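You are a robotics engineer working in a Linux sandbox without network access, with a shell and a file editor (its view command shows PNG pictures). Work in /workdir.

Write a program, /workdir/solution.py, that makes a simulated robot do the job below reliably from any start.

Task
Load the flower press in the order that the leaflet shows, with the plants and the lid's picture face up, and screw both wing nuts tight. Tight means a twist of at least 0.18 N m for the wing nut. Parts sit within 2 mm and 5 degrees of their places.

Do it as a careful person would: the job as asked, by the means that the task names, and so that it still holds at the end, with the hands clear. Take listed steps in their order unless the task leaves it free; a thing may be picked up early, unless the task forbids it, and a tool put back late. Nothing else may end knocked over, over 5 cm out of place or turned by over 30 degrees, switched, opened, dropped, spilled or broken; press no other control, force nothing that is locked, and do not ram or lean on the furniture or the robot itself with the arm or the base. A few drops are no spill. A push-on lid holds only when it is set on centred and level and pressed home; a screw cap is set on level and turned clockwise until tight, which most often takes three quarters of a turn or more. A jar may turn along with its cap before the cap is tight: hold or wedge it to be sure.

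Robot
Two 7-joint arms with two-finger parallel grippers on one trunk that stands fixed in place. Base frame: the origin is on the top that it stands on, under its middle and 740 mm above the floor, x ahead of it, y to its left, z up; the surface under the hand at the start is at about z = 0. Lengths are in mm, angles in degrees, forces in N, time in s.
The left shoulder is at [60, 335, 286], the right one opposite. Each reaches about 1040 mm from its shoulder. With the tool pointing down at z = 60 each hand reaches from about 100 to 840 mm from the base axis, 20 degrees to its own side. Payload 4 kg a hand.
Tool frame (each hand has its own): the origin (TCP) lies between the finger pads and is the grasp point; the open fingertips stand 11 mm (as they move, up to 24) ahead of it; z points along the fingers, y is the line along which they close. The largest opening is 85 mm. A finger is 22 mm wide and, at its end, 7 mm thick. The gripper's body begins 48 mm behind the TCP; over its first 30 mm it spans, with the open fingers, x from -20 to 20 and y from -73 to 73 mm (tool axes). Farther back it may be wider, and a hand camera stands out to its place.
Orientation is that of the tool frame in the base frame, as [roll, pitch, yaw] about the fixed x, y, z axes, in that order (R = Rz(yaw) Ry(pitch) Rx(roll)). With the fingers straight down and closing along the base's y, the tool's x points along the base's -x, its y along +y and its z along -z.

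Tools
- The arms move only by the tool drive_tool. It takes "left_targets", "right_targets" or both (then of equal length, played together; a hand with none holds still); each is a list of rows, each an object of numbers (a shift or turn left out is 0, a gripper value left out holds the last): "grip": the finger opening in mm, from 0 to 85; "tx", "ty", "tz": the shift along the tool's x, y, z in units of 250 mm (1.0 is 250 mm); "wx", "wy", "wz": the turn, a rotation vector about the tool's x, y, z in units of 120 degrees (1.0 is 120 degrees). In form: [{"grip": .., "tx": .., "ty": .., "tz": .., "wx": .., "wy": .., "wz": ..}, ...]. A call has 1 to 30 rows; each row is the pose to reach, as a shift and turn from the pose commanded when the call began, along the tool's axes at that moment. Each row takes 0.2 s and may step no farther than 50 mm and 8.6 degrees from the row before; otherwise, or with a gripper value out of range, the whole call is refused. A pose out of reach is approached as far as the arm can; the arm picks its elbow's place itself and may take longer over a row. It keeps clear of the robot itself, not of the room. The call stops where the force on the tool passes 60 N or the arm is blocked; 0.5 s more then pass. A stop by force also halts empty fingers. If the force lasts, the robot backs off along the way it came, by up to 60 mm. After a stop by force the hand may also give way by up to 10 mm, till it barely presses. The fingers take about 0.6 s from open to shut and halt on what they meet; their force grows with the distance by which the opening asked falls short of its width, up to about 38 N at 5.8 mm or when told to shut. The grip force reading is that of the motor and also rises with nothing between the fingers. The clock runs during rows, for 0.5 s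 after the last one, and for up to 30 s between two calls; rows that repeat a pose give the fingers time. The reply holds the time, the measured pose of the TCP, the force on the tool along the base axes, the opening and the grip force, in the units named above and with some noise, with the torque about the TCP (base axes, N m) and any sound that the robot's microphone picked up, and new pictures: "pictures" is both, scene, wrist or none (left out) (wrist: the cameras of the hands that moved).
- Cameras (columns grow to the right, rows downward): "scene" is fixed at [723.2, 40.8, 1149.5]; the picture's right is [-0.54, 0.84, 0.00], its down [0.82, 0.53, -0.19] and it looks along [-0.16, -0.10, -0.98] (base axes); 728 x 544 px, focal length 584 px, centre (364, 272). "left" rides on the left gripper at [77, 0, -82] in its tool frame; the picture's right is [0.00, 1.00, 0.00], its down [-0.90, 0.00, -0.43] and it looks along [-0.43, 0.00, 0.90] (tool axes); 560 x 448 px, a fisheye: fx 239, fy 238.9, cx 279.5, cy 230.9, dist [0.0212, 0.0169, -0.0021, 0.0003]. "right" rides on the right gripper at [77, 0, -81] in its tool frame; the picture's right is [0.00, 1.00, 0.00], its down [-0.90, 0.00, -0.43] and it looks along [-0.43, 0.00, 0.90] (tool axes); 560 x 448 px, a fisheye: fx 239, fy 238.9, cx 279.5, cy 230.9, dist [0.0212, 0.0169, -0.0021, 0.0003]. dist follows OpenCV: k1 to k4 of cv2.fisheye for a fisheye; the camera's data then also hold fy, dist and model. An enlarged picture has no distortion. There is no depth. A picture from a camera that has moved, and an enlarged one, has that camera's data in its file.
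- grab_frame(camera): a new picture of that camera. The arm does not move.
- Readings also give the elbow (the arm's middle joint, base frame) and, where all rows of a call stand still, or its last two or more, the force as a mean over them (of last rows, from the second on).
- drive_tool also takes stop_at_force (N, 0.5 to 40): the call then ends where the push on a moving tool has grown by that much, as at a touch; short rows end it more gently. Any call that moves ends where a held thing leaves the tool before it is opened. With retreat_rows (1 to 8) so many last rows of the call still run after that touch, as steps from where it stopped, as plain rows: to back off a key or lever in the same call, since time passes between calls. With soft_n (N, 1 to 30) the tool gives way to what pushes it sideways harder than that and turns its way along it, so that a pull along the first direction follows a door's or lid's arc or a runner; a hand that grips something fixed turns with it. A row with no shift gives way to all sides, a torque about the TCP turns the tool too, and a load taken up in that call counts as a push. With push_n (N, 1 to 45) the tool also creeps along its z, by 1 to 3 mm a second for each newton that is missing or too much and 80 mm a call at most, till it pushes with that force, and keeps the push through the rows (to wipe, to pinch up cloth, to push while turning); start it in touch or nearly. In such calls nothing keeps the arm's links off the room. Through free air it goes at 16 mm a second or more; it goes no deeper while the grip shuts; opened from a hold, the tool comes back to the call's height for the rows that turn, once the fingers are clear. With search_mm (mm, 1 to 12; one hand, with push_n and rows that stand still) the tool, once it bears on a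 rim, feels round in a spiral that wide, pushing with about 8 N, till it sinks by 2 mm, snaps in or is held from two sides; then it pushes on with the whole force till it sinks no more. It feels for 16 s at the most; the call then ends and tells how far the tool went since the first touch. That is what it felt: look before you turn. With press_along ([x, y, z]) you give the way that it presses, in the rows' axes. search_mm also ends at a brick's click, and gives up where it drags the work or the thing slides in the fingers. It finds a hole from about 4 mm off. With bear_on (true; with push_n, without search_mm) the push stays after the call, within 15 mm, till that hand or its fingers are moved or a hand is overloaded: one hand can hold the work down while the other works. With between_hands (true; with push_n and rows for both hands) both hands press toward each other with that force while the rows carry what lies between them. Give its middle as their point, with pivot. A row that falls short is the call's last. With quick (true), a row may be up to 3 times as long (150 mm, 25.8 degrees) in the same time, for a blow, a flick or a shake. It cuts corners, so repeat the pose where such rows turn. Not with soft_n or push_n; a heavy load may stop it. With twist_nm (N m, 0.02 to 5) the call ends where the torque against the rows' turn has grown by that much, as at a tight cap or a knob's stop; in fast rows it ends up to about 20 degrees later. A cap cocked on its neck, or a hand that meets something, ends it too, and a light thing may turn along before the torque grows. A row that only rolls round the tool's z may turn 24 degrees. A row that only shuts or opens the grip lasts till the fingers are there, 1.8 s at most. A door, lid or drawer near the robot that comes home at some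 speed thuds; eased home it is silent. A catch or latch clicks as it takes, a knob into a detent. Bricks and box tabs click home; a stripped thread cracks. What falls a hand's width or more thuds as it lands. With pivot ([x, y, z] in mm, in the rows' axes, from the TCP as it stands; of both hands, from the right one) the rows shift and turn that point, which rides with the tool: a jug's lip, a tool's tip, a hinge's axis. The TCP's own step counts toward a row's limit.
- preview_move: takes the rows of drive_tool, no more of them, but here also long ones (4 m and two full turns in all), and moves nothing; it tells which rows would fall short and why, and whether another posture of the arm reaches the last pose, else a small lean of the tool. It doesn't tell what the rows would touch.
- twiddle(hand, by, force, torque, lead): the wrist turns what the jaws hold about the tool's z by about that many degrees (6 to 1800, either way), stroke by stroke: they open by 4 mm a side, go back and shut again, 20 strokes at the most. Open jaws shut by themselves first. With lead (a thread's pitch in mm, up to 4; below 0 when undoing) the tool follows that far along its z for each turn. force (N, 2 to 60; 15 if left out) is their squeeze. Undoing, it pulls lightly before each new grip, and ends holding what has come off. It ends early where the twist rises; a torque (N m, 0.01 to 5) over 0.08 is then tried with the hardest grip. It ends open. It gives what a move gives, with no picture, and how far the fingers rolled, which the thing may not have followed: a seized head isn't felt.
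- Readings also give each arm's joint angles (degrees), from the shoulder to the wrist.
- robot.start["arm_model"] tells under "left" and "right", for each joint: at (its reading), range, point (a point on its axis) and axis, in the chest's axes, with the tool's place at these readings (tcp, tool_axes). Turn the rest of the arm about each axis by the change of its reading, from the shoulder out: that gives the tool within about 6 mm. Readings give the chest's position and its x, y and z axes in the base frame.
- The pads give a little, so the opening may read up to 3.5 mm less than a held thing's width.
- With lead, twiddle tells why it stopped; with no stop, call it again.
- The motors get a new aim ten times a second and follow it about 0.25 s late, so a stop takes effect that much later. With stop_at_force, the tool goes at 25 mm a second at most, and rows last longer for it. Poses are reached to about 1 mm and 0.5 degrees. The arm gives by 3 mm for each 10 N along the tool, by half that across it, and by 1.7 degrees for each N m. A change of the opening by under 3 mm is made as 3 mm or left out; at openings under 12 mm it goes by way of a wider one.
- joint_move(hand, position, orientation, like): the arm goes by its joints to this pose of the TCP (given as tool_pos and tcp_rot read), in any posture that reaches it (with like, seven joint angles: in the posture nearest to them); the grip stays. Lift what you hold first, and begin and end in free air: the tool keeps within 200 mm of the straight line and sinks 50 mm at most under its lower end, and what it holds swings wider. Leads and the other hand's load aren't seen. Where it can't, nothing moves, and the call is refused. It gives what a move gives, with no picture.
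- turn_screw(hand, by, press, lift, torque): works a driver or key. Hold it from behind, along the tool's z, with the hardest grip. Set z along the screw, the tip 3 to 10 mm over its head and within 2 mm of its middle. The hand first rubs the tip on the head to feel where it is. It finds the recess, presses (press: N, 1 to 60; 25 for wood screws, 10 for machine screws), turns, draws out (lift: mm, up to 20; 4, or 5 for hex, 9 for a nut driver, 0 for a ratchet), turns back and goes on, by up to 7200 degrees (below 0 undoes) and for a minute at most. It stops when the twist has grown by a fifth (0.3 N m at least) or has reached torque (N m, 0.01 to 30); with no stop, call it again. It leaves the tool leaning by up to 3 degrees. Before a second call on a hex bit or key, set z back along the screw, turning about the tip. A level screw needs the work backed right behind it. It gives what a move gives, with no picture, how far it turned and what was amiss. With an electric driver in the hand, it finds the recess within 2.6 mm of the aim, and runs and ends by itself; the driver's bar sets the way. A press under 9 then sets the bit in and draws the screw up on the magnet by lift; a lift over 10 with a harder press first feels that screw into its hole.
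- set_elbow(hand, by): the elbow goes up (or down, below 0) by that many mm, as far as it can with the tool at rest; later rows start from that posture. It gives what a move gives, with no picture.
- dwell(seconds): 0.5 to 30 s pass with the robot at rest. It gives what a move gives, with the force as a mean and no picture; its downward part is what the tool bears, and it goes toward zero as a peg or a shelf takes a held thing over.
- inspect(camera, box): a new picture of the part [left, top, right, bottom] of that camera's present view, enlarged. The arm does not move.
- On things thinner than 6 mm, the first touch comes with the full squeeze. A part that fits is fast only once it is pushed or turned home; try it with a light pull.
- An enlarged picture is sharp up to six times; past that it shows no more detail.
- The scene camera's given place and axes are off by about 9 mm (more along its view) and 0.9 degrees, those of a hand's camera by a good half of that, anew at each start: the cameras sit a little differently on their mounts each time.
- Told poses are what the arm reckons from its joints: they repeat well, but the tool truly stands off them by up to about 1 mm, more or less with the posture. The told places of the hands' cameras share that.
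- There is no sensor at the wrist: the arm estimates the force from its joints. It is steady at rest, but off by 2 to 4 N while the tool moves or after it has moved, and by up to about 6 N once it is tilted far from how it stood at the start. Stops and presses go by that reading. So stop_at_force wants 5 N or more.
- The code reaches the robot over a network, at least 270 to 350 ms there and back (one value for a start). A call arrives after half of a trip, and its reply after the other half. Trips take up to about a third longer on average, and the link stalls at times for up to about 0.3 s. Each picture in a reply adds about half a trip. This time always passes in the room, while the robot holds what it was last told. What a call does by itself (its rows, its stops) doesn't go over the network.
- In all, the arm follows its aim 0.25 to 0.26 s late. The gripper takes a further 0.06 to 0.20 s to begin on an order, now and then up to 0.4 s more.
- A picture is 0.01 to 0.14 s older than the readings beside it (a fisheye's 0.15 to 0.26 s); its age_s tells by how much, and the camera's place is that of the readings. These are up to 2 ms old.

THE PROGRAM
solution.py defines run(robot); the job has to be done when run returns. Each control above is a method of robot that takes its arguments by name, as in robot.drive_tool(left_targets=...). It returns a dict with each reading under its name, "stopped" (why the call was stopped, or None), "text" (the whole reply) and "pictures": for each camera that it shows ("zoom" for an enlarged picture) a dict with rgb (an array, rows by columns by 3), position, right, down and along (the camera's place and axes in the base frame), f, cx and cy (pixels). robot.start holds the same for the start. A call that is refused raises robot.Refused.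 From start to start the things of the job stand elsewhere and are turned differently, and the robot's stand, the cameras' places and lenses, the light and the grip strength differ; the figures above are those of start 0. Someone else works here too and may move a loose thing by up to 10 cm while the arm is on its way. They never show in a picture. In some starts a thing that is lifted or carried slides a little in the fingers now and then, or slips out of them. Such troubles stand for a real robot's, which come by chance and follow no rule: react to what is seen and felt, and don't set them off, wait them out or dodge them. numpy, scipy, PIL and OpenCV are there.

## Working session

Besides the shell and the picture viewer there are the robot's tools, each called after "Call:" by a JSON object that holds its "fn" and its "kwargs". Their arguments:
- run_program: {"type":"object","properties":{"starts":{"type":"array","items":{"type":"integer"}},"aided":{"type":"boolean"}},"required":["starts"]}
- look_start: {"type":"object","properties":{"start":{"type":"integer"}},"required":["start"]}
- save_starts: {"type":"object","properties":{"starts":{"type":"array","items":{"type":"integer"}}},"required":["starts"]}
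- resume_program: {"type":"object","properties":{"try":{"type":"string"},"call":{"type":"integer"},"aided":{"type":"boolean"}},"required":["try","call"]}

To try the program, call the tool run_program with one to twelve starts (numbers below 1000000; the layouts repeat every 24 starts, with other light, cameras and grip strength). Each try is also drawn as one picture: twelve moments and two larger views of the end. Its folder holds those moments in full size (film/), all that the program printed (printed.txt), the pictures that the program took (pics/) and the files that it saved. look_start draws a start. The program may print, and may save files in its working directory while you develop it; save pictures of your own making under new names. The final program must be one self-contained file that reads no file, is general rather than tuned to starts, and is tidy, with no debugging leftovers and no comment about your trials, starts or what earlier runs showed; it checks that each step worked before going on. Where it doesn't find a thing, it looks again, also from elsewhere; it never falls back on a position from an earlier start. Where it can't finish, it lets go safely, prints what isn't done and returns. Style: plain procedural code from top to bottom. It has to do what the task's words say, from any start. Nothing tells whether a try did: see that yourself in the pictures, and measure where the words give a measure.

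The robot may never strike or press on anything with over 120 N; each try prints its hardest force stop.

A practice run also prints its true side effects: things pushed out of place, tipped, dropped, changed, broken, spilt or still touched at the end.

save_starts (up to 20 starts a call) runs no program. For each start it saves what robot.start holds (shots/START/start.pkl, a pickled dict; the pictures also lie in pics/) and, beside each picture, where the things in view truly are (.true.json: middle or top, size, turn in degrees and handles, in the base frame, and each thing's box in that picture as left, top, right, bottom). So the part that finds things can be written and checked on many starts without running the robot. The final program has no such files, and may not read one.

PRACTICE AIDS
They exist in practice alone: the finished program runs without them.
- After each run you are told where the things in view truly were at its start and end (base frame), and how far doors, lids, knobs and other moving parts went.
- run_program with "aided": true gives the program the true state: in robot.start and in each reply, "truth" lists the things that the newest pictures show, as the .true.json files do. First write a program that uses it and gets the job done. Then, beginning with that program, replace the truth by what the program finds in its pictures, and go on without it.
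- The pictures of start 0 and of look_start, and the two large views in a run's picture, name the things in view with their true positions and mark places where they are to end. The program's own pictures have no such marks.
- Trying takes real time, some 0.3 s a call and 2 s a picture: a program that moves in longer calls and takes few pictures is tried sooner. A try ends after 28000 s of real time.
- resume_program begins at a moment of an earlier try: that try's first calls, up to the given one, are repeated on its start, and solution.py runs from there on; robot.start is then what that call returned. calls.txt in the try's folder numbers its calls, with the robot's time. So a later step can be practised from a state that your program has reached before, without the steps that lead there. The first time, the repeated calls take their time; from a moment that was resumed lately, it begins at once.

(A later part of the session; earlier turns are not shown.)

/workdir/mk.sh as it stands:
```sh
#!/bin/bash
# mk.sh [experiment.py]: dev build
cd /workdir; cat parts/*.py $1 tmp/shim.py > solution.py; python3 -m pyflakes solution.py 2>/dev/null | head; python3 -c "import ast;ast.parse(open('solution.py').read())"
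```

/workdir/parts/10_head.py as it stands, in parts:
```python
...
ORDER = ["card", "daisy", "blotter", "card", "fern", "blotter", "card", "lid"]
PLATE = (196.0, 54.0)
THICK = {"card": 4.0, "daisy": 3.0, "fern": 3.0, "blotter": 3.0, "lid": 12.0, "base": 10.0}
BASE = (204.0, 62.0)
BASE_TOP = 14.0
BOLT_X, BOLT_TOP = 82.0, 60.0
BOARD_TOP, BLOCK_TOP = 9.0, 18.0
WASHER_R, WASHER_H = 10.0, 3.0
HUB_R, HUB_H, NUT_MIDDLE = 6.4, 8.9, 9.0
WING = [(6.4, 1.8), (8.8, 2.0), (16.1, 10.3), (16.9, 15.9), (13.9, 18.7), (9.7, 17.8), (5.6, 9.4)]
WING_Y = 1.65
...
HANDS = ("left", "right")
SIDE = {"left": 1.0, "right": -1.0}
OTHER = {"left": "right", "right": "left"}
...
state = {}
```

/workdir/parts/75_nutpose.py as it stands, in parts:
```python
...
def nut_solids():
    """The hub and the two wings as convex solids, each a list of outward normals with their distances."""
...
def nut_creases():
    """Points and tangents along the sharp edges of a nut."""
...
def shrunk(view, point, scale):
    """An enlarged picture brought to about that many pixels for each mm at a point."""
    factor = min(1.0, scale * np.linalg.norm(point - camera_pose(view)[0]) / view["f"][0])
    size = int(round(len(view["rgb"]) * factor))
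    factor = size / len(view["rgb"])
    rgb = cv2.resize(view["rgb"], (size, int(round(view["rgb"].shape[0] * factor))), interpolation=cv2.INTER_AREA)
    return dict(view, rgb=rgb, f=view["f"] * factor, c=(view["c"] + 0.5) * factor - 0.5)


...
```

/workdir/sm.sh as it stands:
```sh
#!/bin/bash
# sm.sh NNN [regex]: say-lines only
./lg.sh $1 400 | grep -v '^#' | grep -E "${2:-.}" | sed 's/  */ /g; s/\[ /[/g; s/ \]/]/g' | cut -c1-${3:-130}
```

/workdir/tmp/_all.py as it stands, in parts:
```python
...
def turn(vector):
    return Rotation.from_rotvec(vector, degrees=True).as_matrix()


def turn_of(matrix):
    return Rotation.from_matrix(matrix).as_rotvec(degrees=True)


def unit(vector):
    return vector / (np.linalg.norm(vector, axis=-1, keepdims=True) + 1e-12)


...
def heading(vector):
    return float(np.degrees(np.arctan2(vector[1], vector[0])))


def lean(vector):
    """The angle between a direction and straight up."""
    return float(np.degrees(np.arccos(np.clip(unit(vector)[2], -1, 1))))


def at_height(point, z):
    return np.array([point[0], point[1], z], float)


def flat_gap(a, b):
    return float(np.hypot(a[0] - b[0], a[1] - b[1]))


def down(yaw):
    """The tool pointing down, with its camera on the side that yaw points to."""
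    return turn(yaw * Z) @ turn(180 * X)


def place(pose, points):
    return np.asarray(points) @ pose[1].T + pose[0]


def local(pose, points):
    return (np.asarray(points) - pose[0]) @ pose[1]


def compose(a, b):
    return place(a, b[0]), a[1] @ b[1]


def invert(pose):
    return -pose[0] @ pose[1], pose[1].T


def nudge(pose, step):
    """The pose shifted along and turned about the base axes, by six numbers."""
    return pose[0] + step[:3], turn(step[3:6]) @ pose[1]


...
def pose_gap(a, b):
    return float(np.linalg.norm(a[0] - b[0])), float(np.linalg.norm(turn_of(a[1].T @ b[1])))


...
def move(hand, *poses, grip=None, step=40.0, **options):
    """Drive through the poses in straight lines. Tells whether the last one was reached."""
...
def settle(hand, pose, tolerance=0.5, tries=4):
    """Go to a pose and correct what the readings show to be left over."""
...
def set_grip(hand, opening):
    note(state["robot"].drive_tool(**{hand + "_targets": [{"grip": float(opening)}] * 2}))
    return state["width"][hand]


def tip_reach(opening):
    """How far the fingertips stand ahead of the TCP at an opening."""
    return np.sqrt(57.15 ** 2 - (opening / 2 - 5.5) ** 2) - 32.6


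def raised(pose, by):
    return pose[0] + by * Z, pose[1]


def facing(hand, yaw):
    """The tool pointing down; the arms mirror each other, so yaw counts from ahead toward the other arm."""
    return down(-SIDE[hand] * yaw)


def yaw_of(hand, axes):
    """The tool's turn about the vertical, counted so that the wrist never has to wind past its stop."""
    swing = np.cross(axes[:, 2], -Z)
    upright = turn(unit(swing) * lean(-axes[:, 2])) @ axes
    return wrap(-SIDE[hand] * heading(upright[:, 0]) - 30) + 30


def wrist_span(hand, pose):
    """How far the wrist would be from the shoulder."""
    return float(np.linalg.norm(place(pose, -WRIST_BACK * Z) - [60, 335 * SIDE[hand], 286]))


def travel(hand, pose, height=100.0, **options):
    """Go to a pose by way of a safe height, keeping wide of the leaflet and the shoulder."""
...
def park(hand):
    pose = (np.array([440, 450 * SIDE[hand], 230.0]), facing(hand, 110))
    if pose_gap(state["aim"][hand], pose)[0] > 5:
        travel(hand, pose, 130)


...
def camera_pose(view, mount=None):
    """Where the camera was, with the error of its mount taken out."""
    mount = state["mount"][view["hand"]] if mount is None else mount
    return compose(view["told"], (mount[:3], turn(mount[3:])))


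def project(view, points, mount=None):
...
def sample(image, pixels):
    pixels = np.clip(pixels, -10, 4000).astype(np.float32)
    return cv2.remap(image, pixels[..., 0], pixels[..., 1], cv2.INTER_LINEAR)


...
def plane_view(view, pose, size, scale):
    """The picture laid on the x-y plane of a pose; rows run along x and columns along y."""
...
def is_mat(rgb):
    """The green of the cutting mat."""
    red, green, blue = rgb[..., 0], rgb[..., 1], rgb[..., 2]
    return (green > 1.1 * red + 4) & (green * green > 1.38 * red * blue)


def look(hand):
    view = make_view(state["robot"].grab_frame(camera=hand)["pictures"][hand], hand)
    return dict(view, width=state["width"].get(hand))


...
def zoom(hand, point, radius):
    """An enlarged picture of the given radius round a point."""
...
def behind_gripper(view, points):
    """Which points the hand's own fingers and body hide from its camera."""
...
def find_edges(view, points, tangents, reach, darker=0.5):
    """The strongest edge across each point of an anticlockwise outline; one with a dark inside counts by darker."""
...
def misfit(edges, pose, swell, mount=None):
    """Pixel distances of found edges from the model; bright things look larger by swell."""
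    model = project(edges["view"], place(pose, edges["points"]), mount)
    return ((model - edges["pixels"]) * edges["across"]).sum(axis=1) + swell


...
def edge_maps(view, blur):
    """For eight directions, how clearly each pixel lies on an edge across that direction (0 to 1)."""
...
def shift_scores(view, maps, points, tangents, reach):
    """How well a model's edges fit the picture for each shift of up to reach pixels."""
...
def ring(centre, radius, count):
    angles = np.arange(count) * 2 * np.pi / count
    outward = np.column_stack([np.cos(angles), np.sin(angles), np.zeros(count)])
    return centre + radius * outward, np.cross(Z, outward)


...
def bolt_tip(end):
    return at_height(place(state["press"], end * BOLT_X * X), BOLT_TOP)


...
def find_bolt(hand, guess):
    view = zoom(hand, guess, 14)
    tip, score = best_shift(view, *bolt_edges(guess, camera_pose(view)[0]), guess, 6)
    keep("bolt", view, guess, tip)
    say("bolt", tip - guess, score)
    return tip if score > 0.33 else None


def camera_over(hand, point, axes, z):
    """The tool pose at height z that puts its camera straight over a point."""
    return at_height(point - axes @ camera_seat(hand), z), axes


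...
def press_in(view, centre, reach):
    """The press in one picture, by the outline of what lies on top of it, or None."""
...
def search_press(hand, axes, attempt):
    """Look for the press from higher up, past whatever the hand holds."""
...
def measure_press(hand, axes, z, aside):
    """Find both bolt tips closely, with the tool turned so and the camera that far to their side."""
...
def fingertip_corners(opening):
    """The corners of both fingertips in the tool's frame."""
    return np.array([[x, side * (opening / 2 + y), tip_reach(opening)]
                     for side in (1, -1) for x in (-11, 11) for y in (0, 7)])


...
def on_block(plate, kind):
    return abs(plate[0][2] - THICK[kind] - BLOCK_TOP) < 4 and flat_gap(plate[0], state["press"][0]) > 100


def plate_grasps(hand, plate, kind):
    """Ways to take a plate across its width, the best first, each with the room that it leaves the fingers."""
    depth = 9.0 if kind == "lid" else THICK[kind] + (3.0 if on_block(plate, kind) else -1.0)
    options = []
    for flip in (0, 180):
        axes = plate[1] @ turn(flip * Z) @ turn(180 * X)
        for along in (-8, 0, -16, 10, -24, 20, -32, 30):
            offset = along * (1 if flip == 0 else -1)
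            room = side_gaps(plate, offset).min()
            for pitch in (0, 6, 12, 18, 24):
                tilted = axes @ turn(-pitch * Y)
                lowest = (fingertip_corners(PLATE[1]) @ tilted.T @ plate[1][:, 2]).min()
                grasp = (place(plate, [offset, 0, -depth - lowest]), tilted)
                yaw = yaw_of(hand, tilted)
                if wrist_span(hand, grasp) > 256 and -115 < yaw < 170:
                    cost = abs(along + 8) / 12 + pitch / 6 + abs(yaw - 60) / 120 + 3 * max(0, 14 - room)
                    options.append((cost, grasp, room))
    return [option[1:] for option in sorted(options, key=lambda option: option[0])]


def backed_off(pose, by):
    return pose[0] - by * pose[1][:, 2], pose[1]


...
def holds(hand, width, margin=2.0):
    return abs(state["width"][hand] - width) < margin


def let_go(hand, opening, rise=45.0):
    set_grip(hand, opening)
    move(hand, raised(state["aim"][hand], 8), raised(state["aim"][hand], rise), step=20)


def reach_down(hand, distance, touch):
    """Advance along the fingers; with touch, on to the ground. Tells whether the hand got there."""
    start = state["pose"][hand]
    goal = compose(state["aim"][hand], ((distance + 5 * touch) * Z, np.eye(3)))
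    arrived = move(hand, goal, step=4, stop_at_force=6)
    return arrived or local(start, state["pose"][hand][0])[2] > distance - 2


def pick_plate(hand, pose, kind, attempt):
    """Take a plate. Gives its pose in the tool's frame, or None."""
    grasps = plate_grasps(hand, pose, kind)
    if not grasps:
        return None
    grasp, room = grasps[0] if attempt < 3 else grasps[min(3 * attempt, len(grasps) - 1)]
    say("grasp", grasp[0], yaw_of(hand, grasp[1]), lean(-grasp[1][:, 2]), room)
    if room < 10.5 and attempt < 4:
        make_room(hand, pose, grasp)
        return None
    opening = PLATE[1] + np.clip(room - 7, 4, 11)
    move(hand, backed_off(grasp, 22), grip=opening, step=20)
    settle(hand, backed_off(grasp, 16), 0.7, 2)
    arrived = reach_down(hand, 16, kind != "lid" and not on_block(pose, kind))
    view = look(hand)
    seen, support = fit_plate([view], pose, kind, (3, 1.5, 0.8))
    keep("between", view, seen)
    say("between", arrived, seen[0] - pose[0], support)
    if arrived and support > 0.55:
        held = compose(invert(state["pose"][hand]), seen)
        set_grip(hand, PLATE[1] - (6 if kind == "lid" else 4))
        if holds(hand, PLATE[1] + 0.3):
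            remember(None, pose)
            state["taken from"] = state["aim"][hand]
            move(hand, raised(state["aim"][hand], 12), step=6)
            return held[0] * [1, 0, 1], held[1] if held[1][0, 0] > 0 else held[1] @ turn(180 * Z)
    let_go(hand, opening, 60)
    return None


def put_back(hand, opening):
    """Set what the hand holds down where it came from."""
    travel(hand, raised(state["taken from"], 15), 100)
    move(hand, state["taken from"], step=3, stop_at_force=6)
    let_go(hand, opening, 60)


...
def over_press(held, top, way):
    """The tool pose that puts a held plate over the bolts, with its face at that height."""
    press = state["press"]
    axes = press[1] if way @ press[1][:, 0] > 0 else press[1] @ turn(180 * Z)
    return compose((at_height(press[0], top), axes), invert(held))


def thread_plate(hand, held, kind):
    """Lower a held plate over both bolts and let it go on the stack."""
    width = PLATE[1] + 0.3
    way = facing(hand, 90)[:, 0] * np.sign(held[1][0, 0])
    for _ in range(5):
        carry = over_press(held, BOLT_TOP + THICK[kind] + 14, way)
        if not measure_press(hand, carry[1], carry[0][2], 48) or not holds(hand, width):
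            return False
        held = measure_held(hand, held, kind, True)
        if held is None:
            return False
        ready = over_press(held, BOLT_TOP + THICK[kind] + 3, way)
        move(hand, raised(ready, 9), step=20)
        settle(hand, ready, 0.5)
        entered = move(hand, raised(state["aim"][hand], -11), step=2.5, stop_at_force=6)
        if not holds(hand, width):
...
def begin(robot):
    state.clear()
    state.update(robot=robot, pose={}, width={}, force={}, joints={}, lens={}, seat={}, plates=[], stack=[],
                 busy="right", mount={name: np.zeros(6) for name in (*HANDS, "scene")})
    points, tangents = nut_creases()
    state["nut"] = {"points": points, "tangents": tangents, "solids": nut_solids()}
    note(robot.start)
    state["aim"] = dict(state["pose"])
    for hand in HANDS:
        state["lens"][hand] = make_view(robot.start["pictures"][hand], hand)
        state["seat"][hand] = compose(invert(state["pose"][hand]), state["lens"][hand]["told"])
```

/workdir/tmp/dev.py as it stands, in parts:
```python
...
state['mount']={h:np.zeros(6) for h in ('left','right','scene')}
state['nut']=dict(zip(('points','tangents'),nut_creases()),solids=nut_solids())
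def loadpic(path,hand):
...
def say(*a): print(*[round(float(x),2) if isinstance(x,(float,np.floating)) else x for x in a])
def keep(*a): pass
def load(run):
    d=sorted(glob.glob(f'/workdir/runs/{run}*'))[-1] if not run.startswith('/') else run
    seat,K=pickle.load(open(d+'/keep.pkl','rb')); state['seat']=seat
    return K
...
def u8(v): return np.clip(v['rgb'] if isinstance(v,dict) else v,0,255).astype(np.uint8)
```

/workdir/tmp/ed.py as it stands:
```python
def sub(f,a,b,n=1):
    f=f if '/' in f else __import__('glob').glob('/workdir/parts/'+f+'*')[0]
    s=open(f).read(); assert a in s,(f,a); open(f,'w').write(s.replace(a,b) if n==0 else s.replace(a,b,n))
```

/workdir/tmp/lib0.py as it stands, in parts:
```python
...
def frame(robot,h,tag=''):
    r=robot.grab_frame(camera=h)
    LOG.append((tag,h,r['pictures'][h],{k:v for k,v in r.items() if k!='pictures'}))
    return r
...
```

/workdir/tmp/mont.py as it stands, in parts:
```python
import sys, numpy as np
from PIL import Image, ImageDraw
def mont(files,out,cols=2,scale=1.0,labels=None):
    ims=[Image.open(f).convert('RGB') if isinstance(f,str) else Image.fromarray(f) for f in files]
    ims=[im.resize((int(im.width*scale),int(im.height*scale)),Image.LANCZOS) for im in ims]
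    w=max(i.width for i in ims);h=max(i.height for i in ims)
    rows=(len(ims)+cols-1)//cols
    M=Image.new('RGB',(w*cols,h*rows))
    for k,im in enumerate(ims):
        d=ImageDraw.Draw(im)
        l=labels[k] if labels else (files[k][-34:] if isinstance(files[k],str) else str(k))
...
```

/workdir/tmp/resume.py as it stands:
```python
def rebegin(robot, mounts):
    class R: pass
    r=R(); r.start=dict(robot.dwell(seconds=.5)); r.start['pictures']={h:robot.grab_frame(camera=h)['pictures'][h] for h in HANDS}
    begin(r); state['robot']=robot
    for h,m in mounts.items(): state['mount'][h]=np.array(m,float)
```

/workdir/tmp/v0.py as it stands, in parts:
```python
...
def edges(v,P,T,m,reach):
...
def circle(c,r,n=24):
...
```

View /workdir/tmp/m.png

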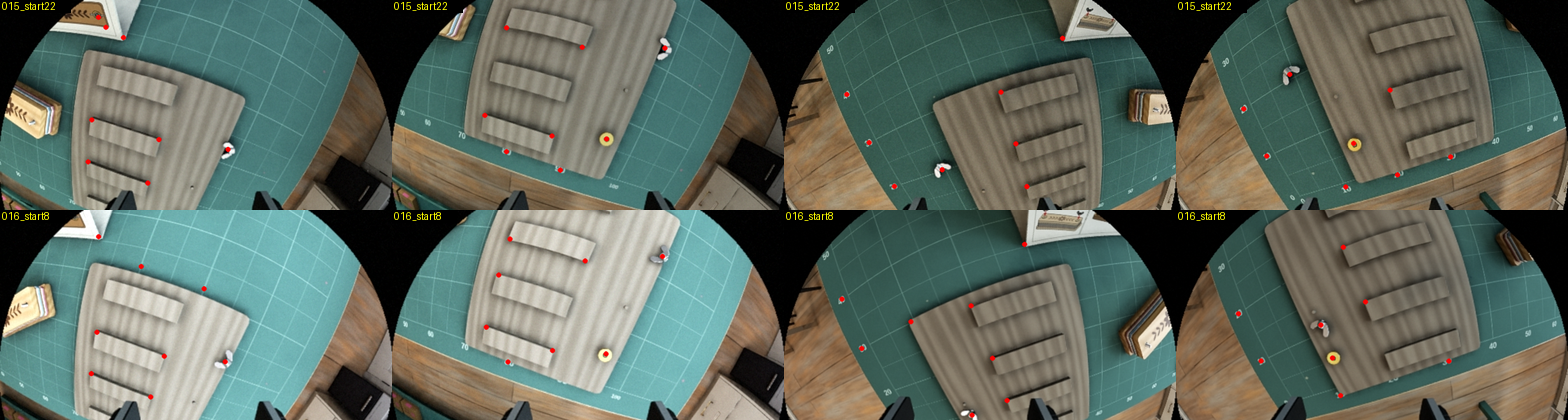

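```bash
cd /workdir && rm parts/75_nutpose.py && cat > parts/72_small.py <<'E'

# ---------------------------------------------------------------- finding washers and nuts
# Their frames have the origin in the middle of the foot and z along the hole; a nut's x runs along its wings.

def part_model(kind):
    """A washer or nut as convex solids (outward normals with distances) and points along its sharp edges."""
    radius, height = (HUB_R, HUB_H) if kind == "nut" else (WASHER_R, WASHER_H)
    solids = [(np.vstack([ring(np.zeros(3), 1.0, 16)[0], Z, -Z]), np.r_[np.full(16, radius), height, 0])]
    lines = [ring(z * Z, r, int(4.8 * r)) for z in (0, height) for r in (radius, 4.1)]
    if kind == "nut":
        corners = np.array([[x, WING_Y, z] for x, z in WING])
        runs = np.roll(corners, -1, axis=0) - corners
        normals = unit(np.cross(Y, runs)) * -1
        distances = np.r_[(normals * corners).sum(axis=1), WING_Y, WING_Y]
        solids += [(np.vstack([normals * [side, 1, 1], Y, -Y]), distances) for side in (1, -1)]
        for corner, run in zip(corners, runs):
            count = int(np.linalg.norm(run) / 1.3) + 1
            points = corner + (np.arange(count)[:, None] + 0.5) / count * run
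            for mirror in ((1, 1, 1), (1, -1, 1), (-1, 1, 1), (-1, -1, 1)):
                lines.append((points * mirror, np.tile(unit(run) * mirror, (count, 1))))
    return {"solids": solids, "radius": radius, "height": height,
            "points": np.vstack([line[0] for line in lines]), "tangents": np.vstack([line[1] for line in lines])}


def part_edges(kind, view, pose):
    """The points and tangents of the edges that a view shows of a part, in the part's frame."""
    model, eye = state["models"][kind], local(pose, camera_pose(view)[0])
    flanks = np.array([side * model["radius"] * unit(np.cross(Z, eye)) + z * Z
                       for side in (1, -1) for z in np.arange(1, model["height"], 1.2)])
    points = np.vstack([model["points"], flanks])
    tangents = np.vstack([model["tangents"], np.tile(Z, (len(flanks), 1))])
    visible = np.ones(len(points), bool)
    for normals, distances in model["solids"]:
        room, rate = distances - 0.1 - points @ normals.T, (eye - points) @ normals.T
        reach = room / np.where(np.abs(rate) < 1e-9, 1e-9, rate)
        visible &= np.where(rate < 0, reach, 0).max(axis=1, initial=0) >= np.where(rate >= 0, reach, 1).min(axis=1)
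    return points[visible], tangents[visible]


def middle_of(kind, pose):
    return place(pose, MIDDLE[kind] * Z)


def shrunk(view, point, scale):
    """An enlarged picture brought to about that many pixels for each mm at a point."""
    factor = min(1.0, scale * np.linalg.norm(point - camera_pose(view)[0]) / view["f"][0])
    size = np.round(np.array(view["rgb"].shape[1::-1]) * factor).astype(int)
    factor = size / view["rgb"].shape[1::-1]
    rgb = cv2.resize(view["rgb"], size.tolist(), interpolation=cv2.INTER_AREA)
    return dict(view, rgb=rgb, f=view["f"] * factor, c=(view["c"] + 0.5) * factor - 0.5)


def attitudes(kind):
    """The ways in which a part may stand, lie or lean."""
    if kind == "washer":
        return [np.eye(3)] + [turn(yaw * Z) @ turn(tilt * X) for yaw in range(0, 360, 30) for tilt in (15, 30, 45)]
    upright = [turn(yaw * Z) for yaw in range(0, 180, 12)]
    return upright + [turn(yaw * Z) @ turn(tilt * X) @ turn(roll * Z) for yaw in range(0, 360, 12)
                      for tilt in (55, 75, 92, 112, 130) for roll in (-18, 0, 18)]


def guess_parts(kind, views, centre, reach, rises):
    """Slide a part over the pictures in every attitude. Gives scores and poses, the best first."""
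    views = [shrunk(view, centre, 2.0) for view in views]
    maps = [np.array([cv2.GaussianBlur(cv2.dilate(layer, np.ones((2, 2))), (0, 0), 0.7) for layer in edge_maps(view, 0.7)])
            for view in views]
    steps = np.arange(-reach, reach + 0.1, 0.6)
    places = centre + np.stack(np.meshgrid(steps, steps, rises), axis=-1).reshape(-1, len(rises), 3)
    shifts = [(project(view, places) - project(view, centre)).astype(np.float32) for view in views]
    found = []
    for axes in attitudes(kind):
        pose, total = (centre - MIDDLE[kind] * axes[:, 2], axes), 0
        for view, layers, shift in zip(views, maps, shifts):
            points, tangents = part_edges(kind, view, pose)
            span = int(np.abs(shift).max()) + 1
            total = total + sample(shift_scores(view, layers, place(pose, points), tangents @ axes.T, span), shift + span)
        best = np.unravel_index(np.argmax(total), total.shape)
        found.append((total[best] / len(views), (pose[0] + places[best] - centre, axes)))
    return sorted(found, key=lambda item: -item[0])


def part_match(kind, view, pose):
    """How clearly a picture shows edges where a part in that pose has them (0 to 1)."""
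    view = shrunk(view, pose[0], 4.0)
    points, tangents = part_edges(kind, view, pose)
    shown = ~behind_gripper(view, place(pose, points))
    if shown.sum() < 15:
        return 0.0
    return float(shift_scores(view, edge_maps(view, 0.8), place(pose, points[shown]), tangents[shown] @ pose[1].T, 1).max())


def fit_part(kind, views, pose, reaches=(1.8, 1.2, 0.8, 0.5), spread=(5, 5, 5, 20, 20, 20), frame=np.eye(3)):
    """Fit a part's edges to pictures; spread bounds its shift and turn in a frame. Gives its pose and its match."""
    middle, step = (middle_of(kind, pose), pose[1]), np.zeros(6)

    def pose_at(x):
        return compose(nudge(middle, np.r_[frame @ x[:3], frame @ x[3:]]), (-MIDDLE[kind] * Z, np.eye(3)))

    def errors(x):
        return np.concatenate([misfit(edges, pose_at(x), 0.0) / edges["scale"] for edges in found])

    for reach in reaches:
        found, pose = [], pose_at(step)
        for view in views:
            points, tangents = part_edges(kind, view, pose)
            pixels, across, scale, _, good = find_edges(view, place(pose, points), tangents @ pose[1].T, reach, 1.0)
            found.append({"view": view, "points": points[good], "pixels": pixels[good], "across": across[good],
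                          "scale": scale[good]})
        if len(errors(step)) < 15:
            return pose, 0.0
        step = least_squares(lambda x: np.r_[np.arcsinh(errors(x) / 0.2), x / spread, (x / spread) ** 2], step,
                             loss="soft_l1", x_scale=(1, 1, 1, 5, 5, 5), max_nfev=12).x
    pose = pose_at(step)
    return pose, float(np.mean([part_match(kind, view, pose) for view in views]))


def part_in(kind, views, centre, reach, rises):
    """The pose of the part that enlarged pictures of one place show, and how well it matches."""
    fits, tried = [], []
    for _, pose in guess_parts(kind, views, centre, reach, rises):
        if len(fits) < 5 and all(pose_gap(pose, other)[0] > 4 or pose_gap(pose, other)[1] > 20 for other in tried):
            tried.append(pose)
            fits.append(fit_part(kind, views, pose))
    return max(fits, key=lambda fit: fit[1])


def clutter(view, centre, size):
    """Places where a picture shows edges of all directions, as a small part has them; the clearest first."""
    rgb, seen, points = plane_view(view, (at_height(centre, 12), np.eye(3)), size, 1.0)
    seen = cv2.erode((seen & ~behind_gripper(view, points)).astype(np.uint8), np.ones((21, 21)))
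    maps = edge_maps({"rgb": 60 * np.log(rgb + 25)}, 0.8)
    strength = [cv2.GaussianBlur(np.maximum(layer - 0.15, 0), (0, 0), 7) for layer in maps]
    score = np.sort(strength, axis=0)[:4].mean(axis=0) * seen
    rows, columns = np.nonzero((score > 0.02) & (score == cv2.dilate(score, np.ones((21, 21)))))
    return points[rows, columns][np.argsort(-score[rows, columns])]


def over_lid(point, margin=0.0):
    x, y, _ = local(state["press"], point)
    return abs(x) < PLATE[0] / 2 + margin and abs(y) < PLATE[1] / 2 + margin


def measure_part(hand, kind, centre):
    """Look at a part closely from four sides. Gives its pose and the pictures, or None."""
    axes = facing(hand, 90)
    z = 105 if over_lid(centre, 130) else 78
    for _ in range(2):
        views = []
        for x, y in ((0, 0), (15, 65), (15, -65), (70, 0)):
            travel(hand, camera_over(hand, centre + axes @ [x, y, 0], axes, z), z, grip=85)
            views.append(zoom(hand, centre, 36))
        pose, match = part_in(kind, views, centre, 9, np.arange(-10.5, 10.6, 1.5))
        keep("part", views, pose, kind)
        say("part", kind, middle_of(kind, pose), lean(pose[1][:, 2]), 90 - lean(pose[1][:, 0]), match)
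        if match > 0.4:
            return pose, views
        pose, match = part_in(kind, views[:1], centre, 16, [0.0])
        if match < 0.36:
            break
        centre = middle_of(kind, pose)
    return None


def spot_part(hand, kind, x, y):
    """Look down from a height and try the likely places round there. Gives what measure_part gives."""
    travel(hand, (np.array([max(x + 40, 400), y, 165.0]), facing(hand, 165)), 130, grip=85)
    view = look(hand)
    keep("spot", view)
    eye, places, on_lid = camera_pose(view)[0], [], []
    for point in clutter(view, np.array([x, y, 0]), (300, 380)):
        high = eye + (point - eye) * (eye[2] - LID_TOP - 5) / (eye[2] - point[2])
        if over_lid(high):
            on_lid.append(high)
        elif point[0] > 335 or abs(point[1]) > 290:
            places.append(point)
    likely = []
    for point in places[:5] + on_lid[:6] + places[5:8]:
        if all(flat_gap(point, bolt_tip(end)) > 20 for end in state["fitted"][kind]):
            close = zoom(hand, point, 36)
            pose, match = part_in(kind, [close], point, 12, [0.0])
            keep("try", close, pose, kind)
            say("  try", kind, point, match)
            if match > 0.36:
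                likely.append((match, at_height(middle_of(kind, pose), point[2])))
            if match > 0.5:
                break
    for _, centre in sorted(likely, key=lambda item: -item[0])[:3]:
        found = measure_part(hand, kind, centre)
        if found is not None:
            return found
    return None


def find_part(hand, kind, near):
    """A loose washer or nut: first where it was last seen, then over the hand's side of the table."""
    park(OTHER[hand])
    stations = [(x, y * SIDE[hand]) for x, y in ((520, 400), (380, 420), (630, 400), (540, 200), (400, 170),
                                                 (500, 0), (620, 0), (500, 540), (500, -150))]
    for x, y in ([] if near is None else [near[:2]]) + stations:
        found = spot_part(hand, kind, x, y)
        if found is not None:
            return found
    return None
E
cat > parts/76_washer.py <<'E'

# ---------------------------------------------------------------- putting washers and nuts on the bolts

def end_for(hand):
    """The end of the press that lies on a hand's side."""
    return int(SIDE[hand] * np.sign(state["press"][1][1, 0]))


def check_part(hand, kind, pose):
    """See a part again from just over it, its height being known. Gives its pose, or None if it has gone."""
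    view = zoom(hand, middle_of(kind, pose), 26)
    seen, match = fit_part(kind, [view], pose, (2.0, 1.2, 0.8, 0.5), (3, 3, 0.1, 1, 1, 5))
    keep("check", view, seen, kind)
    say("check", kind, seen[0] - pose[0], match)
    return seen if match > 0.33 else None


def held_part(hand, kind, held):
    """Where a part sits in the fingers now, in the tool's frame, or None if it can't be made out."""
    tool = state["pose"][hand]
    view = zoom(hand, middle_of(kind, compose(tool, held)), 26)
    hinge = middle_of(kind, held)
    best, most = None, 0.0
    for size in (0, 1):
        for x, z, pitch in np.array(np.meshgrid((0, -3, 3), (0, 3), (0, -14, 14))).reshape(3, -1).T[size:1 + 17 * size]:
            guess = compose((hinge + [x, 0, z], turn(pitch * Y)), (held[0] - hinge, held[1]))
            pose, match = fit_part(kind, [view], compose(tool, guess), (1.6, 1.0, 0.6, 0.4), (3, 1, 1.5, 4, 15, 8), tool[1])
            if match > most + 0.02:
                best, most = pose, match
        if most > 0.5:
            break
    if best is None:
        return None
    keep("inhand", view, best, kind)
    now = compose(invert(tool), best)
    say("inhand", kind, now[0], now[0] - held[0], turn_of(now[1] @ held[1].T), most)
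    return now if most > 0.33 else None


def take_part(hand, kind, pose, grasp, opening, width, touch=False):
    """Reach a grasp that was planned for a part's pose and lift the part. Gives its pose in the tool, or None."""
    travel(hand, backed_off(grasp, 45), 105 if over_lid(pose[0], 130) else 78, grip=opening)
    move(hand, backed_off(grasp, 24), step=15)
    seen = check_part(hand, kind, pose)
    if seen is not None:
        grasp = (grasp[0] + at_height(middle_of(kind, seen) - middle_of(kind, pose), 0), grasp[1])
        settle(hand, backed_off(grasp, 16), 0.6, 3)
        arrived = reach_down(hand, 16, touch)
        held = compose(invert(state["pose"][hand]), seen)
        say("reached", arrived, local(grasp, state["pose"][hand][0]))
        if arrived and abs(set_grip(hand, 0) - width) < 3.2:
            state["taken from"] = state["aim"][hand]
            move(hand, raised(state["aim"][hand], 14), step=5)
            return held[0] - middle_of(kind, held) * Y, held[1]
        set_grip(hand, opening)
    move(hand, backed_off(state["aim"][hand], 50), step=15)
    return None


def from_above(hand, pose, tips, width, yaws):
    """A grasp down a part's axis with the fingertips that far over its foot, at the handiest of the yaws."""
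    upright = turn(unit(np.cross(Z, pose[1][:, 2])) * lean(pose[1][:, 2])) if lean(pose[1][:, 2]) > 6 else np.eye(3)
    axes = upright @ down(min(yaws, key=lambda yaw: abs(yaw_of(hand, down(yaw)) - 45)))
    return pose[0] + (tips + tip_reach(width)) * upright[:, 2], axes


def over_bolt(hand, held, yaw, rise):
    """The tool pose that puts a held part upright over the bolt on the hand's side."""
    axis = held[1][:, 2] * -1
    axes = facing(hand, yaw) @ turn(unit(np.cross(axis, Z)) * lean(axis))
    return state["tip"] + rise * Z - axes @ held[0], axes


def line_up(hand, kind, held, width, yaw):
    """Bring a held part to just over its bolt, by sight of both. Gives its pose in the tool, or None."""
    for attempt in range(4):
        state["tip"] = bolt_tip(end_for(hand))
        travel(hand, over_bolt(hand, held, yaw, 24), 100, step=25)
        held = held_part(hand, kind, held) if holds(hand, width, 2.5) else None
        if held is None:
            return None
        tip = find_bolt(hand, state["tip"])
        if tip is not None:
            state["tip"] = tip
            move(hand, over_bolt(hand, held, yaw, 8), step=10)
            settle(hand, over_bolt(hand, held, yaw, 3), 0.45)
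            return held if holds(hand, width, 2.5) else None
        if state["holding"]:
            return None
        search_press(hand, facing(hand, 90), attempt)
    return None


def washer_seated(hand):
    """The height of the washer on the hand's bolt over its place, or None if there is none."""
    tip = find_bolt(hand, bolt_tip(end_for(hand)))
    if tip is None:
        return None
    view = zoom(hand, at_height(tip, LID_TOP + 4), 26)
    fits = [fit_part("washer", [view], (at_height(tip, LID_TOP + rise), np.eye(3)), spread=(0.3, 0.3, 2, 8, 8, 1))
            for rise in (0, 2.5, 5, 7.5)]
    pose, match = max(fits, key=lambda fit: fit[1])
    keep("washer on", view, pose, "washer")
    say("washer on", pose[0] - at_height(tip, LID_TOP), lean(pose[1][:, 2]), match)
    return pose[0][2] - LID_TOP if match > 0.38 and flat_gap(pose[0], tip) < 2 else None


def thread_washer(hand, held):
    """Lower a held washer over its bolt and let it go on the lid."""
    width = state["width"][hand]
    for _ in range(4):
        held = line_up(hand, "washer", held, width, 90)
        if held is None:
            return False
        lowest = min(place(state["pose"][hand], fingertip_corners(width))[:, 2].min(), place(state["pose"][hand], held[0])[2])
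        move(hand, raised(state["aim"][hand], LID_TOP + 1.0 - lowest), step=2, stop_at_force=6)
        now = held_part(hand, "washer", held) if holds(hand, width, 2.5) else None
        foot = place(state["pose"][hand], (now or held)[0])
        say("washer foot", foot - state["tip"])
        if foot[2] < BOLT_TOP - 3.5:
            let_go(hand, 32, 30)
            return True
        held = now or held
        move(hand, raised(state["aim"][hand], 25), step=8)
    return False


def add_washer(hand):
    """Put a washer on the bolt on a hand's side, trying again after a miss or a slip."""
    near = None
    for attempt in range(7):
        found = find_part(hand, "washer", near)
        if found is None:
            return False
        pose = found[0]
        near = pose[0]
        if flat_gap(pose[0], bolt_tip(end_for(hand))) > 4:
            on_post = abs(pose[0][2] - BLOCK_TOP) < 3
            yaw = -SIDE[hand] * (90, 90, 0, 45, 135)[attempt % 5]
            grasp = from_above(hand, pose, -2.5 if on_post else 0.3, 2 * WASHER_R, [yaw])
            held = take_part(hand, "washer", pose, grasp, 29, 2 * WASHER_R, not on_post)
            if held is None:
                continue
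            if not thread_washer(hand, held) and holds(hand, 2 * WASHER_R, 3.2):
                put_back(hand, 29)
            near = state["pose"][hand][0]
        if flat_gap(near, bolt_tip(end_for(hand))) < 30:
            travel(hand, (at_height(bolt_tip(end_for(hand)), 105), facing(hand, 90)), 105, grip=45)
            if washer_seated(hand) is not None:
                return True
    return False
E
python3 - <<'E'
import sys; sys.path.insert(0,'tmp')
from ed import sub
sub('10','HUB_R, HUB_H, NUT_MIDDLE = 6.4, 8.9, 9.0','HUB_R, HUB_H = 6.4, 8.9\nMIDDLE = {"washer": 1.5, "nut": 9.0}')
sub('10','BASE_TOP = 14.0','BASE_TOP, LID_TOP = 14.0, 50.0')
sub('90','''    points, tangents = nut_creases()
    state["nut"] = {"points": points, "tangents": tangents, "solids": nut_solids()}
''','''    state.update(models={kind: part_model(kind) for kind in MIDDLE}, fitted={kind: [] for kind in MIDDLE}, holding=None)
''')
sub('tmp/dev.py',"state['nut']=dict(zip(('points','tangents'),nut_creases()),solids=nut_solids())","state['models']={k:part_model(k) for k in MIDDLE}")
sub('70','''depth = 9.0 if kind == "lid" else THICK[kind] + (3.0 if on_block(plate, kind) else -1.0)''','''depth = THICK[kind] + (3.0 if on_block(plate, kind) else -1.5 if kind == "lid" else -1.0)''')
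sub('70','''set_grip(hand, PLATE[1] - (6 if kind == "lid" else 4))''','''set_grip(hand, 0 if kind == "lid" else PLATE[1] - 4)''')
sub('70','''    for _ in range(5):
        carry = over_press(held, BOLT_TOP + THICK[kind] + 14, way)
        if not measure_press(hand, carry[1], carry[0][2], 48) or not holds(hand, width):
''','''    for _ in range(5):
        carry = over_press(held, BOLT_TOP + THICK[kind] + 14, way)
        if not holds(hand, width) or not measure_press(hand, carry[1], carry[0][2], 48) or not holds(hand, width):
''')
E
python3 - <<'E'
import sys; sys.path.insert(0,'/workdir/tmp')
from dev import *
m=part_model('nut'); n,d=m['solids'][1]; print((n@np.array([12,0,11])<d).all())
E
for s in 7 4 8 10; do ./sm.sh 016_start$s STATE 400; done; ./sm.sh 015_start22 STATE 400
```

```text
False
[326 454s] STATE {'mount': {'left': [-3.402,-1.762,10.119,0.302,-0.561,0.187],'right': [-5.728,-2.404,2.611,0.097,0.209,-0.132],'scene': [0.0,0.0,0.0,0.0,0.0,0.0]},'stack': ['card','daisy','blotter','card','fern','blotter','card','lid']} [442.47 71.79 14.] 108.21
[298 411s] STATE {'mount': {'left': [-1.962,-1.997,-6.044,-0.174,-0.118,-0.138],'right': [1.131,0.538,-11.973,-0.598,-0.428,0.146],'scene': [0.0,0.0,0.0,0.0,0.0,0.0]},'stack': ['card','daisy','blotter','card','fern','blotter','card','lid']} [463.96 74.93 14.] 77.96
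[367 541s] STATE {'mount': {'left': [-0.646,2.158,2.453,0.293,-0.408,0.186],'right': [7.594,3.301,2.168,-0.112,-0.225,-0.04],'scene': [0.0,0.0,0.0,0.0,0.0,0.0]},'stack': ['card','daisy','blotter','card','fern','blotter','card','lid']} [465.4 -2.94 14.] 115.66
[299 410s] STATE {'mount': {'left': [0.491,3.214,-6.601,-0.171,0.154,0.262],'right': [1.184,1.243,-9.436,0.127,-0.274,-0.315],'scene': [0.0,0.0,0.0,0.0,0.0,0.0]},'stack': ['card','daisy','blotter','card','fern','blotter','card','lid']} [441.63 -33.39 14.] 83.8
[312 407s] STATE {'mount': {'left': [0.407,0.966,4.159,-0.047,0.333,-0.034],'right': [-2.084,-6.632,-2.037,-0.22,0.218,-0.577],'scene': [0.0,0.0,0.0,0.0,0.0,0.0]},'stack': ['card','daisy','blotter','card','fern','blotter','card','lid']} [461.68 21.73 14.] 81.0
```

```bash
cd /workdir && sed -i 's/normals = unit(np.cross(Y, runs)) \* -1/normals = unit(np.cross(Y, runs))/' parts/72_small.py && cat > parts/78_nut.py <<'E'

# ---------------------------------------------------------------- standing a nut up

def ground_round(pose, views):
    """Heights on a 1 mm grid round a lying nut: the mat where any picture shows it, else the board or the press."""
    centre, mat = at_height(middle_of("nut", pose), 0), False
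    for view in views:
        rgb, seen, points = plane_view(view, (centre, np.eye(3)), (100, 100), 1.0)
        mat = mat | (cv2.medianBlur(is_mat(rgb).astype(np.uint8), 3) > 0) & seen
    disc = cv2.getStructuringElement(cv2.MORPH_ELLIPSE, (17, 17))
    heights = BOARD_TOP * cv2.morphologyEx((~mat).astype(np.uint8), cv2.MORPH_OPEN, disc)
    x, y, _ = np.moveaxis(local(state["press"], points), -1, 0)
    heights[(np.abs(x) < BASE[0] / 2 + 1) & (np.abs(y) < BASE[1] / 2 + 1)] = LID_TOP
    lowest = place(pose, state["models"]["nut"]["points"])[:, 2].min()
    floor = min((0, BOARD_TOP, BLOCK_TOP, LID_TOP), key=lambda level: abs(level - lowest))
    return centre, np.maximum(heights, floor)


def wing_grasps(hand, pose, ground):
    """Ways to take a lying nut by its wing tips, the camera on the wings' side; the best first, each with its hold."""
    tip = tip_reach(WING_SPAN)
    heights = cv2.dilate(ground[1], np.ones((3, 3)))
    soles = np.array([[x, side * y, tip] for x in np.linspace(-11.5, 11.5, 7) for side in (1, -1) for y in (18, 21, 24.5, 28)])
    rims = np.array([[[side * x, y, z] for x, z in np.linspace(WING[2], WING[3], 5) for y in (-WING_Y, WING_Y)]
                     for side in (1, -1)])
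    contact, along, across = place(pose, WING[3][1] * Z), pose[1][:, 2], pose[1][:, 0]
    depths, options = np.arange(-14, 7.1, 0.5), []
    for share in (0, 0.5, 1):
        closing = unit(across * [1, 1, share])
        under = unit(closing * closing[2] - Z)
        ahead = np.cross(closing, under) * np.sign(np.cross(closing, under) @ along)
        for pitch in (0, 8, 16, 24):
            axes = np.column_stack([ahead, np.cross(under, ahead), under]) @ turn(-pitch * Y)
            for offset in (0, 2, -2, 4, -4, 6, 8, 10, 12, 14):
                places = contact + (np.outer(depths - tip, Z) - offset * X) @ axes.T
                points = places[:, None] + soles @ axes.T
                cells = np.clip(np.round(points[..., :2] - ground[0][:2]).astype(int) + 50, 0, 100)
                clear = np.cumprod((points[..., 2] > heights[cells[..., 0], cells[..., 1]] + 0.2).all(axis=1))
                grasp = (places[max(clear.sum() - 1, 0)], axes)
                x, _, z = np.moveaxis(local(grasp, place(pose, rims)), -1, 0)
                hold = np.minimum(np.minimum(11 - np.abs(x), tip - z), 4 - 0.35 * (WING[3][1] - rims[..., 2])).max(axis=1).min()
                swing = np.degrees(np.arccos(-axes[:, 2] @ along))
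                below = -local(pose, place(grasp, fingertip_corners(WING_SPAN)))[:, 2].min()
                skew = np.degrees(np.arccos(min(closing @ across, 1)))
                cost = -hold + 0.05 * max(swing - 75, 0) + 0.3 * max(below + 1.5, 0) + 0.03 * skew + 0.02 * abs(offset)
                if wrist_span(hand, grasp) > 260:
                    options.append((cost, grasp, hold, clear.sum() < len(depths)))
    return [option[1:] for option in sorted(options, key=lambda option: option[0])]


def drag_nut(hand, pose, ground):
    """Draw a lying nut clear of what stands beside it, with the shut fingertips on its hub."""
    hub, back = place(pose, 3 * Z), -unit(at_height(pose[1][:, 2], 0))
    high = np.argwhere(ground[1] > ground[1].min()) - 50
    high = high[np.linalg.norm(high, axis=1) < 28]
    away = back if len(high) == 0 else -unit(at_height(high.mean(axis=0), 0))
    axes = down(min((heading(back), heading(-back)), key=lambda yaw: abs(yaw_of(hand, down(yaw)) - 45)))
    touch = (hub + (HUB_R + tip_reach(0)) * Z, axes)
    travel(hand, raised(touch, 40), 105, grip=0)
    move(hand, raised(touch, 8), step=15)
    move(hand, raised(touch, -4), step=1.5, stop_at_force=5)
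    start = raised(state["aim"][hand], -1.8)
    move(hand, start, (start[0] + 20 * away, axes), step=2.5)
    move(hand, raised(state["aim"][hand], 50), step=10)


def sight_bolt(hand, z):
    """Find the bolt on the hand's side afresh, from straight over it."""
    axes = facing(hand, 90)
    for attempt in range(4):
        travel(hand, camera_over(hand, bolt_tip(end_for(hand)), axes, z), z, step=25)
        tip = find_bolt(hand, bolt_tip(end_for(hand)))
        if tip is not None:
            return tip
        search_press(hand, axes, attempt)
    return None


def stand_nut(hand, held):
    """Set a nut that is held by its wing tips on the lid: upright, or on its side if the arm can't swing so far."""
    width, inward = state["width"][hand], -SIDE[hand] * Y
    move(hand, raised(state["aim"][hand], 40), step=15)
    tip = sight_bolt(hand, 112)
    held = held_part(hand, "nut", held) if tip is not None and holds(hand, width, 3) else None
    if held is None:
        return None
    axes = facing(hand, 90)
    axis = axes @ held[1][:, 2]
    axes = turn(unit(np.cross(axis, Z)) * lean(axis)) @ axes
    axes = turn((heading(inward) - heading(axes[:, 2])) * Z) @ axes
    swing = lean(-axes[:, 2])
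    axes = turn(np.cross(Z, inward) * (max(swing - 86, 0) if swing < 102 else 90)) @ axes
    solid = np.vstack([place(held, state["models"]["nut"]["points"]), fingertip_corners(width)]) @ axes.T
    goal = (at_height(tip + 32 * inward - axes @ place(held, 4 * Z), LID_TOP - solid[:, 2].min()), axes)
    say("stand", swing, goal[0], (axes @ held[0])[2] - solid[:, 2].min())
    if not move(hand, (at_height(goal[0], 112), axes), raised(goal, 6), step=12) or not holds(hand, width, 3):
        return None
    move(hand, raised(goal, -4), step=1.5, stop_at_force=5)
    centre = middle_of("nut", compose(state["pose"][hand], held))
    say("stood", state["pose"][hand][0] - goal[0])
    set_grip(hand, 46)
    high = raised(state["aim"][hand], 50)
    move(hand, raised(state["aim"][hand], 10), high, (high[0], facing(hand, 90)), step=15)
    return centre


def take_nut(hand, near):
    """Get a nut into the hand upright, by its hub. Gives its pose in the tool's frame, or None."""
    found, misses = None, 0
    for _ in range(12):
        found = found or find_part(hand, "nut", near)
        if found is None:
            return None
        (pose, views), found = found, None
        near = middle_of("nut", pose)
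        if lean(pose[1][:, 2]) < 30:
            yaw = heading(pose[1][:, 0])
            held = take_part(hand, "nut", pose, from_above(hand, pose, 2.2, 2 * HUB_R, (yaw, yaw + 180)), 22, 2 * HUB_R)
            if held is not None:
                return held
        else:
            ground = ground_round(pose, views)
            grasps = wing_grasps(hand, pose, ground)
            keep("ground", ground, pose, grasps[:1])
            if not grasps or grasps[0][1] < 1.6 or misses == 2:
                say("drag", grasps and grasps[0][1])
                drag_nut(hand, pose, ground)
                misses = 0
            else:
                grasp, hold, touch = grasps[0]
                say("wings", hold, touch, lean(-grasp[1][:, 2]), yaw_of(hand, grasp[1]), local(grasp, place(pose, WING[3][1] * Z)))
                held = take_part(hand, "nut", pose, grasp, 41, WING_SPAN - 1, touch)
                misses = misses + 1 if held is None else 0
                if held is not None:
                    near = stand_nut(hand, held)
                    if near is None:
                        if state["width"][hand] > 5:
                            put_back(hand, 44)
                        near = at_height(state["pose"][hand][0], 12)
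        found = measure_part(hand, "nut", near)
    return None


# ---------------------------------------------------------------- screwing a nut on

def hold_press(hand):
    """Take the lid across its width at the hand's own end, leaning away from the other end."""
    for attempt in range(4):
        press, end = state["press"], end_for(hand)
        axes = down(heading(-end * press[1][:, 0]))
        travel(hand, (at_height(place(press, end * 70 * X), 125), axes), 110, grip=72)
        view = look(hand)
        seen = press_in(view, press[0], 120)
        keep("holdview", view)
        if seen is None:
            search_press(hand, axes, attempt)
            continue
        state["press"] = seen
        if flat_gap(seen[0], press[0]) > 15:
            continue
        axes = down(heading(-end * seen[1][:, 0])) @ turn(33 * Y)
        grasp = backed_off((at_height(place(seen, end * 72 * X), LID_TOP - 9), axes), tip_reach(PLATE[1]))
        move(hand, (at_height(grasp[0], 125), axes), raised(grasp, 25), step=20)
        if move(hand, grasp, step=5, stop_at_force=8):
            set_grip(hand, 0)
            if holds(hand, PLATE[1], 2.5):
                state["holding"] = hand
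                return True
        let_go(hand, 72, 70)
    return False


def about_bolt(pose, angle):
    """The pose turned clockwise round the bolt."""
    return compose((state["tip"], turn(-angle * Z)), (pose[0] - state["tip"], pose[1]))
E
cat > tmp/e6.py <<'E'

SAVED={7:({'left': [-3.402,-1.762,10.119,0.302,-0.561,0.187],'right': [-5.728,-2.404,2.611,0.097,0.209,-0.132]},(442.47,71.79,108.21)),
4:({'left': [-1.962,-1.997,-6.044,-0.174,-0.118,-0.138],'right': [1.131,0.538,-11.973,-0.598,-0.428,0.146]},(463.96,74.93,77.96)),
8:({'left': [-0.646,2.158,2.453,0.293,-0.408,0.186],'right': [7.594,3.301,2.168,-0.112,-0.225,-0.04]},(465.4,-2.94,115.66)),
10:({'left': [0.491,3.214,-6.601,-0.171,0.154,0.262],'right': [1.184,1.243,-9.436,0.127,-0.274,-0.315]},(441.63,-33.39,83.8)),
22:({'left': [0.407,0.966,4.159,-0.047,0.333,-0.034],'right': [-2.084,-6.632,-2.037,-0.22,0.218,-0.577]},(461.68,21.73,81.0))}
def again(robot,s):
    m,(x,y,a)=SAVED[s]; rebegin(robot,m); state['stack']=list(ORDER); state['press']=(np.array([x,y,14.]),turn(a*Z))
E
cat tmp/resume.py >> tmp/e6.py
cat > tmp/e7.py <<'E'
def run(robot):
    again(robot,7)
    for h in HANDS:
        if not add_washer(h): say('NOWASHER'); return
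        state['fitted']['washer'].append(end_for(h))
    say('WASHERS DONE')
    h='left'
    held=take_nut(h,None)
    if held is None: say('NONUT'); return
    say('NUT TAKEN')
    park(h)
    if not hold_press(OTHER[h]): say('NOHOLD'); return
    held=line_up(h,'nut',held,state['width'][h],45+SIDE[h]*-105)
    say('LINED',held,state['tip'],state['press'][0],heading(state['press'][1][:,0]))
E
python3 - <<'E'
import sys; sys.path.insert(0,'tmp')
from ed import sub
sub('10','WING_Y = 1.65','WING_Y, WING_SPAN = 1.65, 33.8')
sub('76','axis = held[1][:, 2] * -1','axis = -held[1][:, 2]')
E
./mk.sh "tmp/e6.py tmp/e7.py"; cat > tmp/t2.py <<'E'
from dev import *
import time
seat,D=pickle.load(open('tmp/nuts.pkl','rb')); state['seat']=seat; state['press']=(np.array([450,0,14.]),turn(90*Z)); ims=[]
for m,vs,p in D:
    state['mount']=m
    if lean(p[1][:,2])<30: continue
    g=ground_round(p,vs); t=time.time(); G=wing_grasps(vs[0]['hand'],p,g); gr,hold,touch=G[0]
    print('tilt %.0f roll %.0f hold %.1f'%(lean(p[1][:,2]),90-lean(p[1][:,0]),hold),touch,'lean %.0f yaw %.0f swing %.0f'%(lean(-gr[1][:,2]),yaw_of(vs[0]['hand'],gr[1]),np.degrees(np.arccos(-gr[1][:,2]@p[1][:,2]))),local(gr,place(p,15.9*Z)).round(1),'%.1fs'%(time.time()-t))
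    rgb,_,_=plane_view(vs[0],(g[0]+6*Z,np.eye(3)),(100,100),3.); im=u8(rgb).copy(); H=cv2.resize((g[1]>0).astype(np.uint8),im.shape[:2],interpolation=0)
    im[cv2.morphologyEx(H,cv2.MORPH_GRADIENT,np.ones((3,3)))>0]=(255,255,0)
    for q in place(gr,fingertip_corners(41)): cv2.circle(im,tuple(int(a) for a in ((q[:2]-g[0][:2]+50)*3)[::-1]),3,(255,0,0),-1)
    ims.append(im)
mont(ims,'tmp/m.png',4,1,['']*len(ims))
E
python3 tmp/t2.py
```

```text
tilt 89 roll 16 hold 3.0 True lean 0 yaw -123 swing 89 [ 0.   0.  17.4] 0.0s
tilt 83 roll -22 hold 0.1 True lean 26 yaw 73 swing 59 [10.  -0.  21.9] 0.0s
tilt 88 roll -5 hold 3.0 True lean 8 yaw 19 swing 80 [10.  -0.  18.9] 0.0s
tilt 73 roll -3 hold 2.8 True lean 0 yaw 83 swing 73 [ 0.   0.  21.4] 0.0s
tilt 90 roll 17 hold 2.9 True lean 0 yaw 188 swing 90 [ 0.   0.  17.4] 0.0s
tilt 113 roll 2 hold 4.0 True lean 2 yaw 112 swing 113 [-0.  -0.  20.4] 0.0s
tilt 89 roll 15 hold 3.6 True lean 0 yaw -49 swing 89 [ 0.   0.  16.9] 0.0s
tilt 84 roll -23 hold 1.4 True lean 12 yaw 16 swing 83 [-0.   0.  20.4] 0.0s
```

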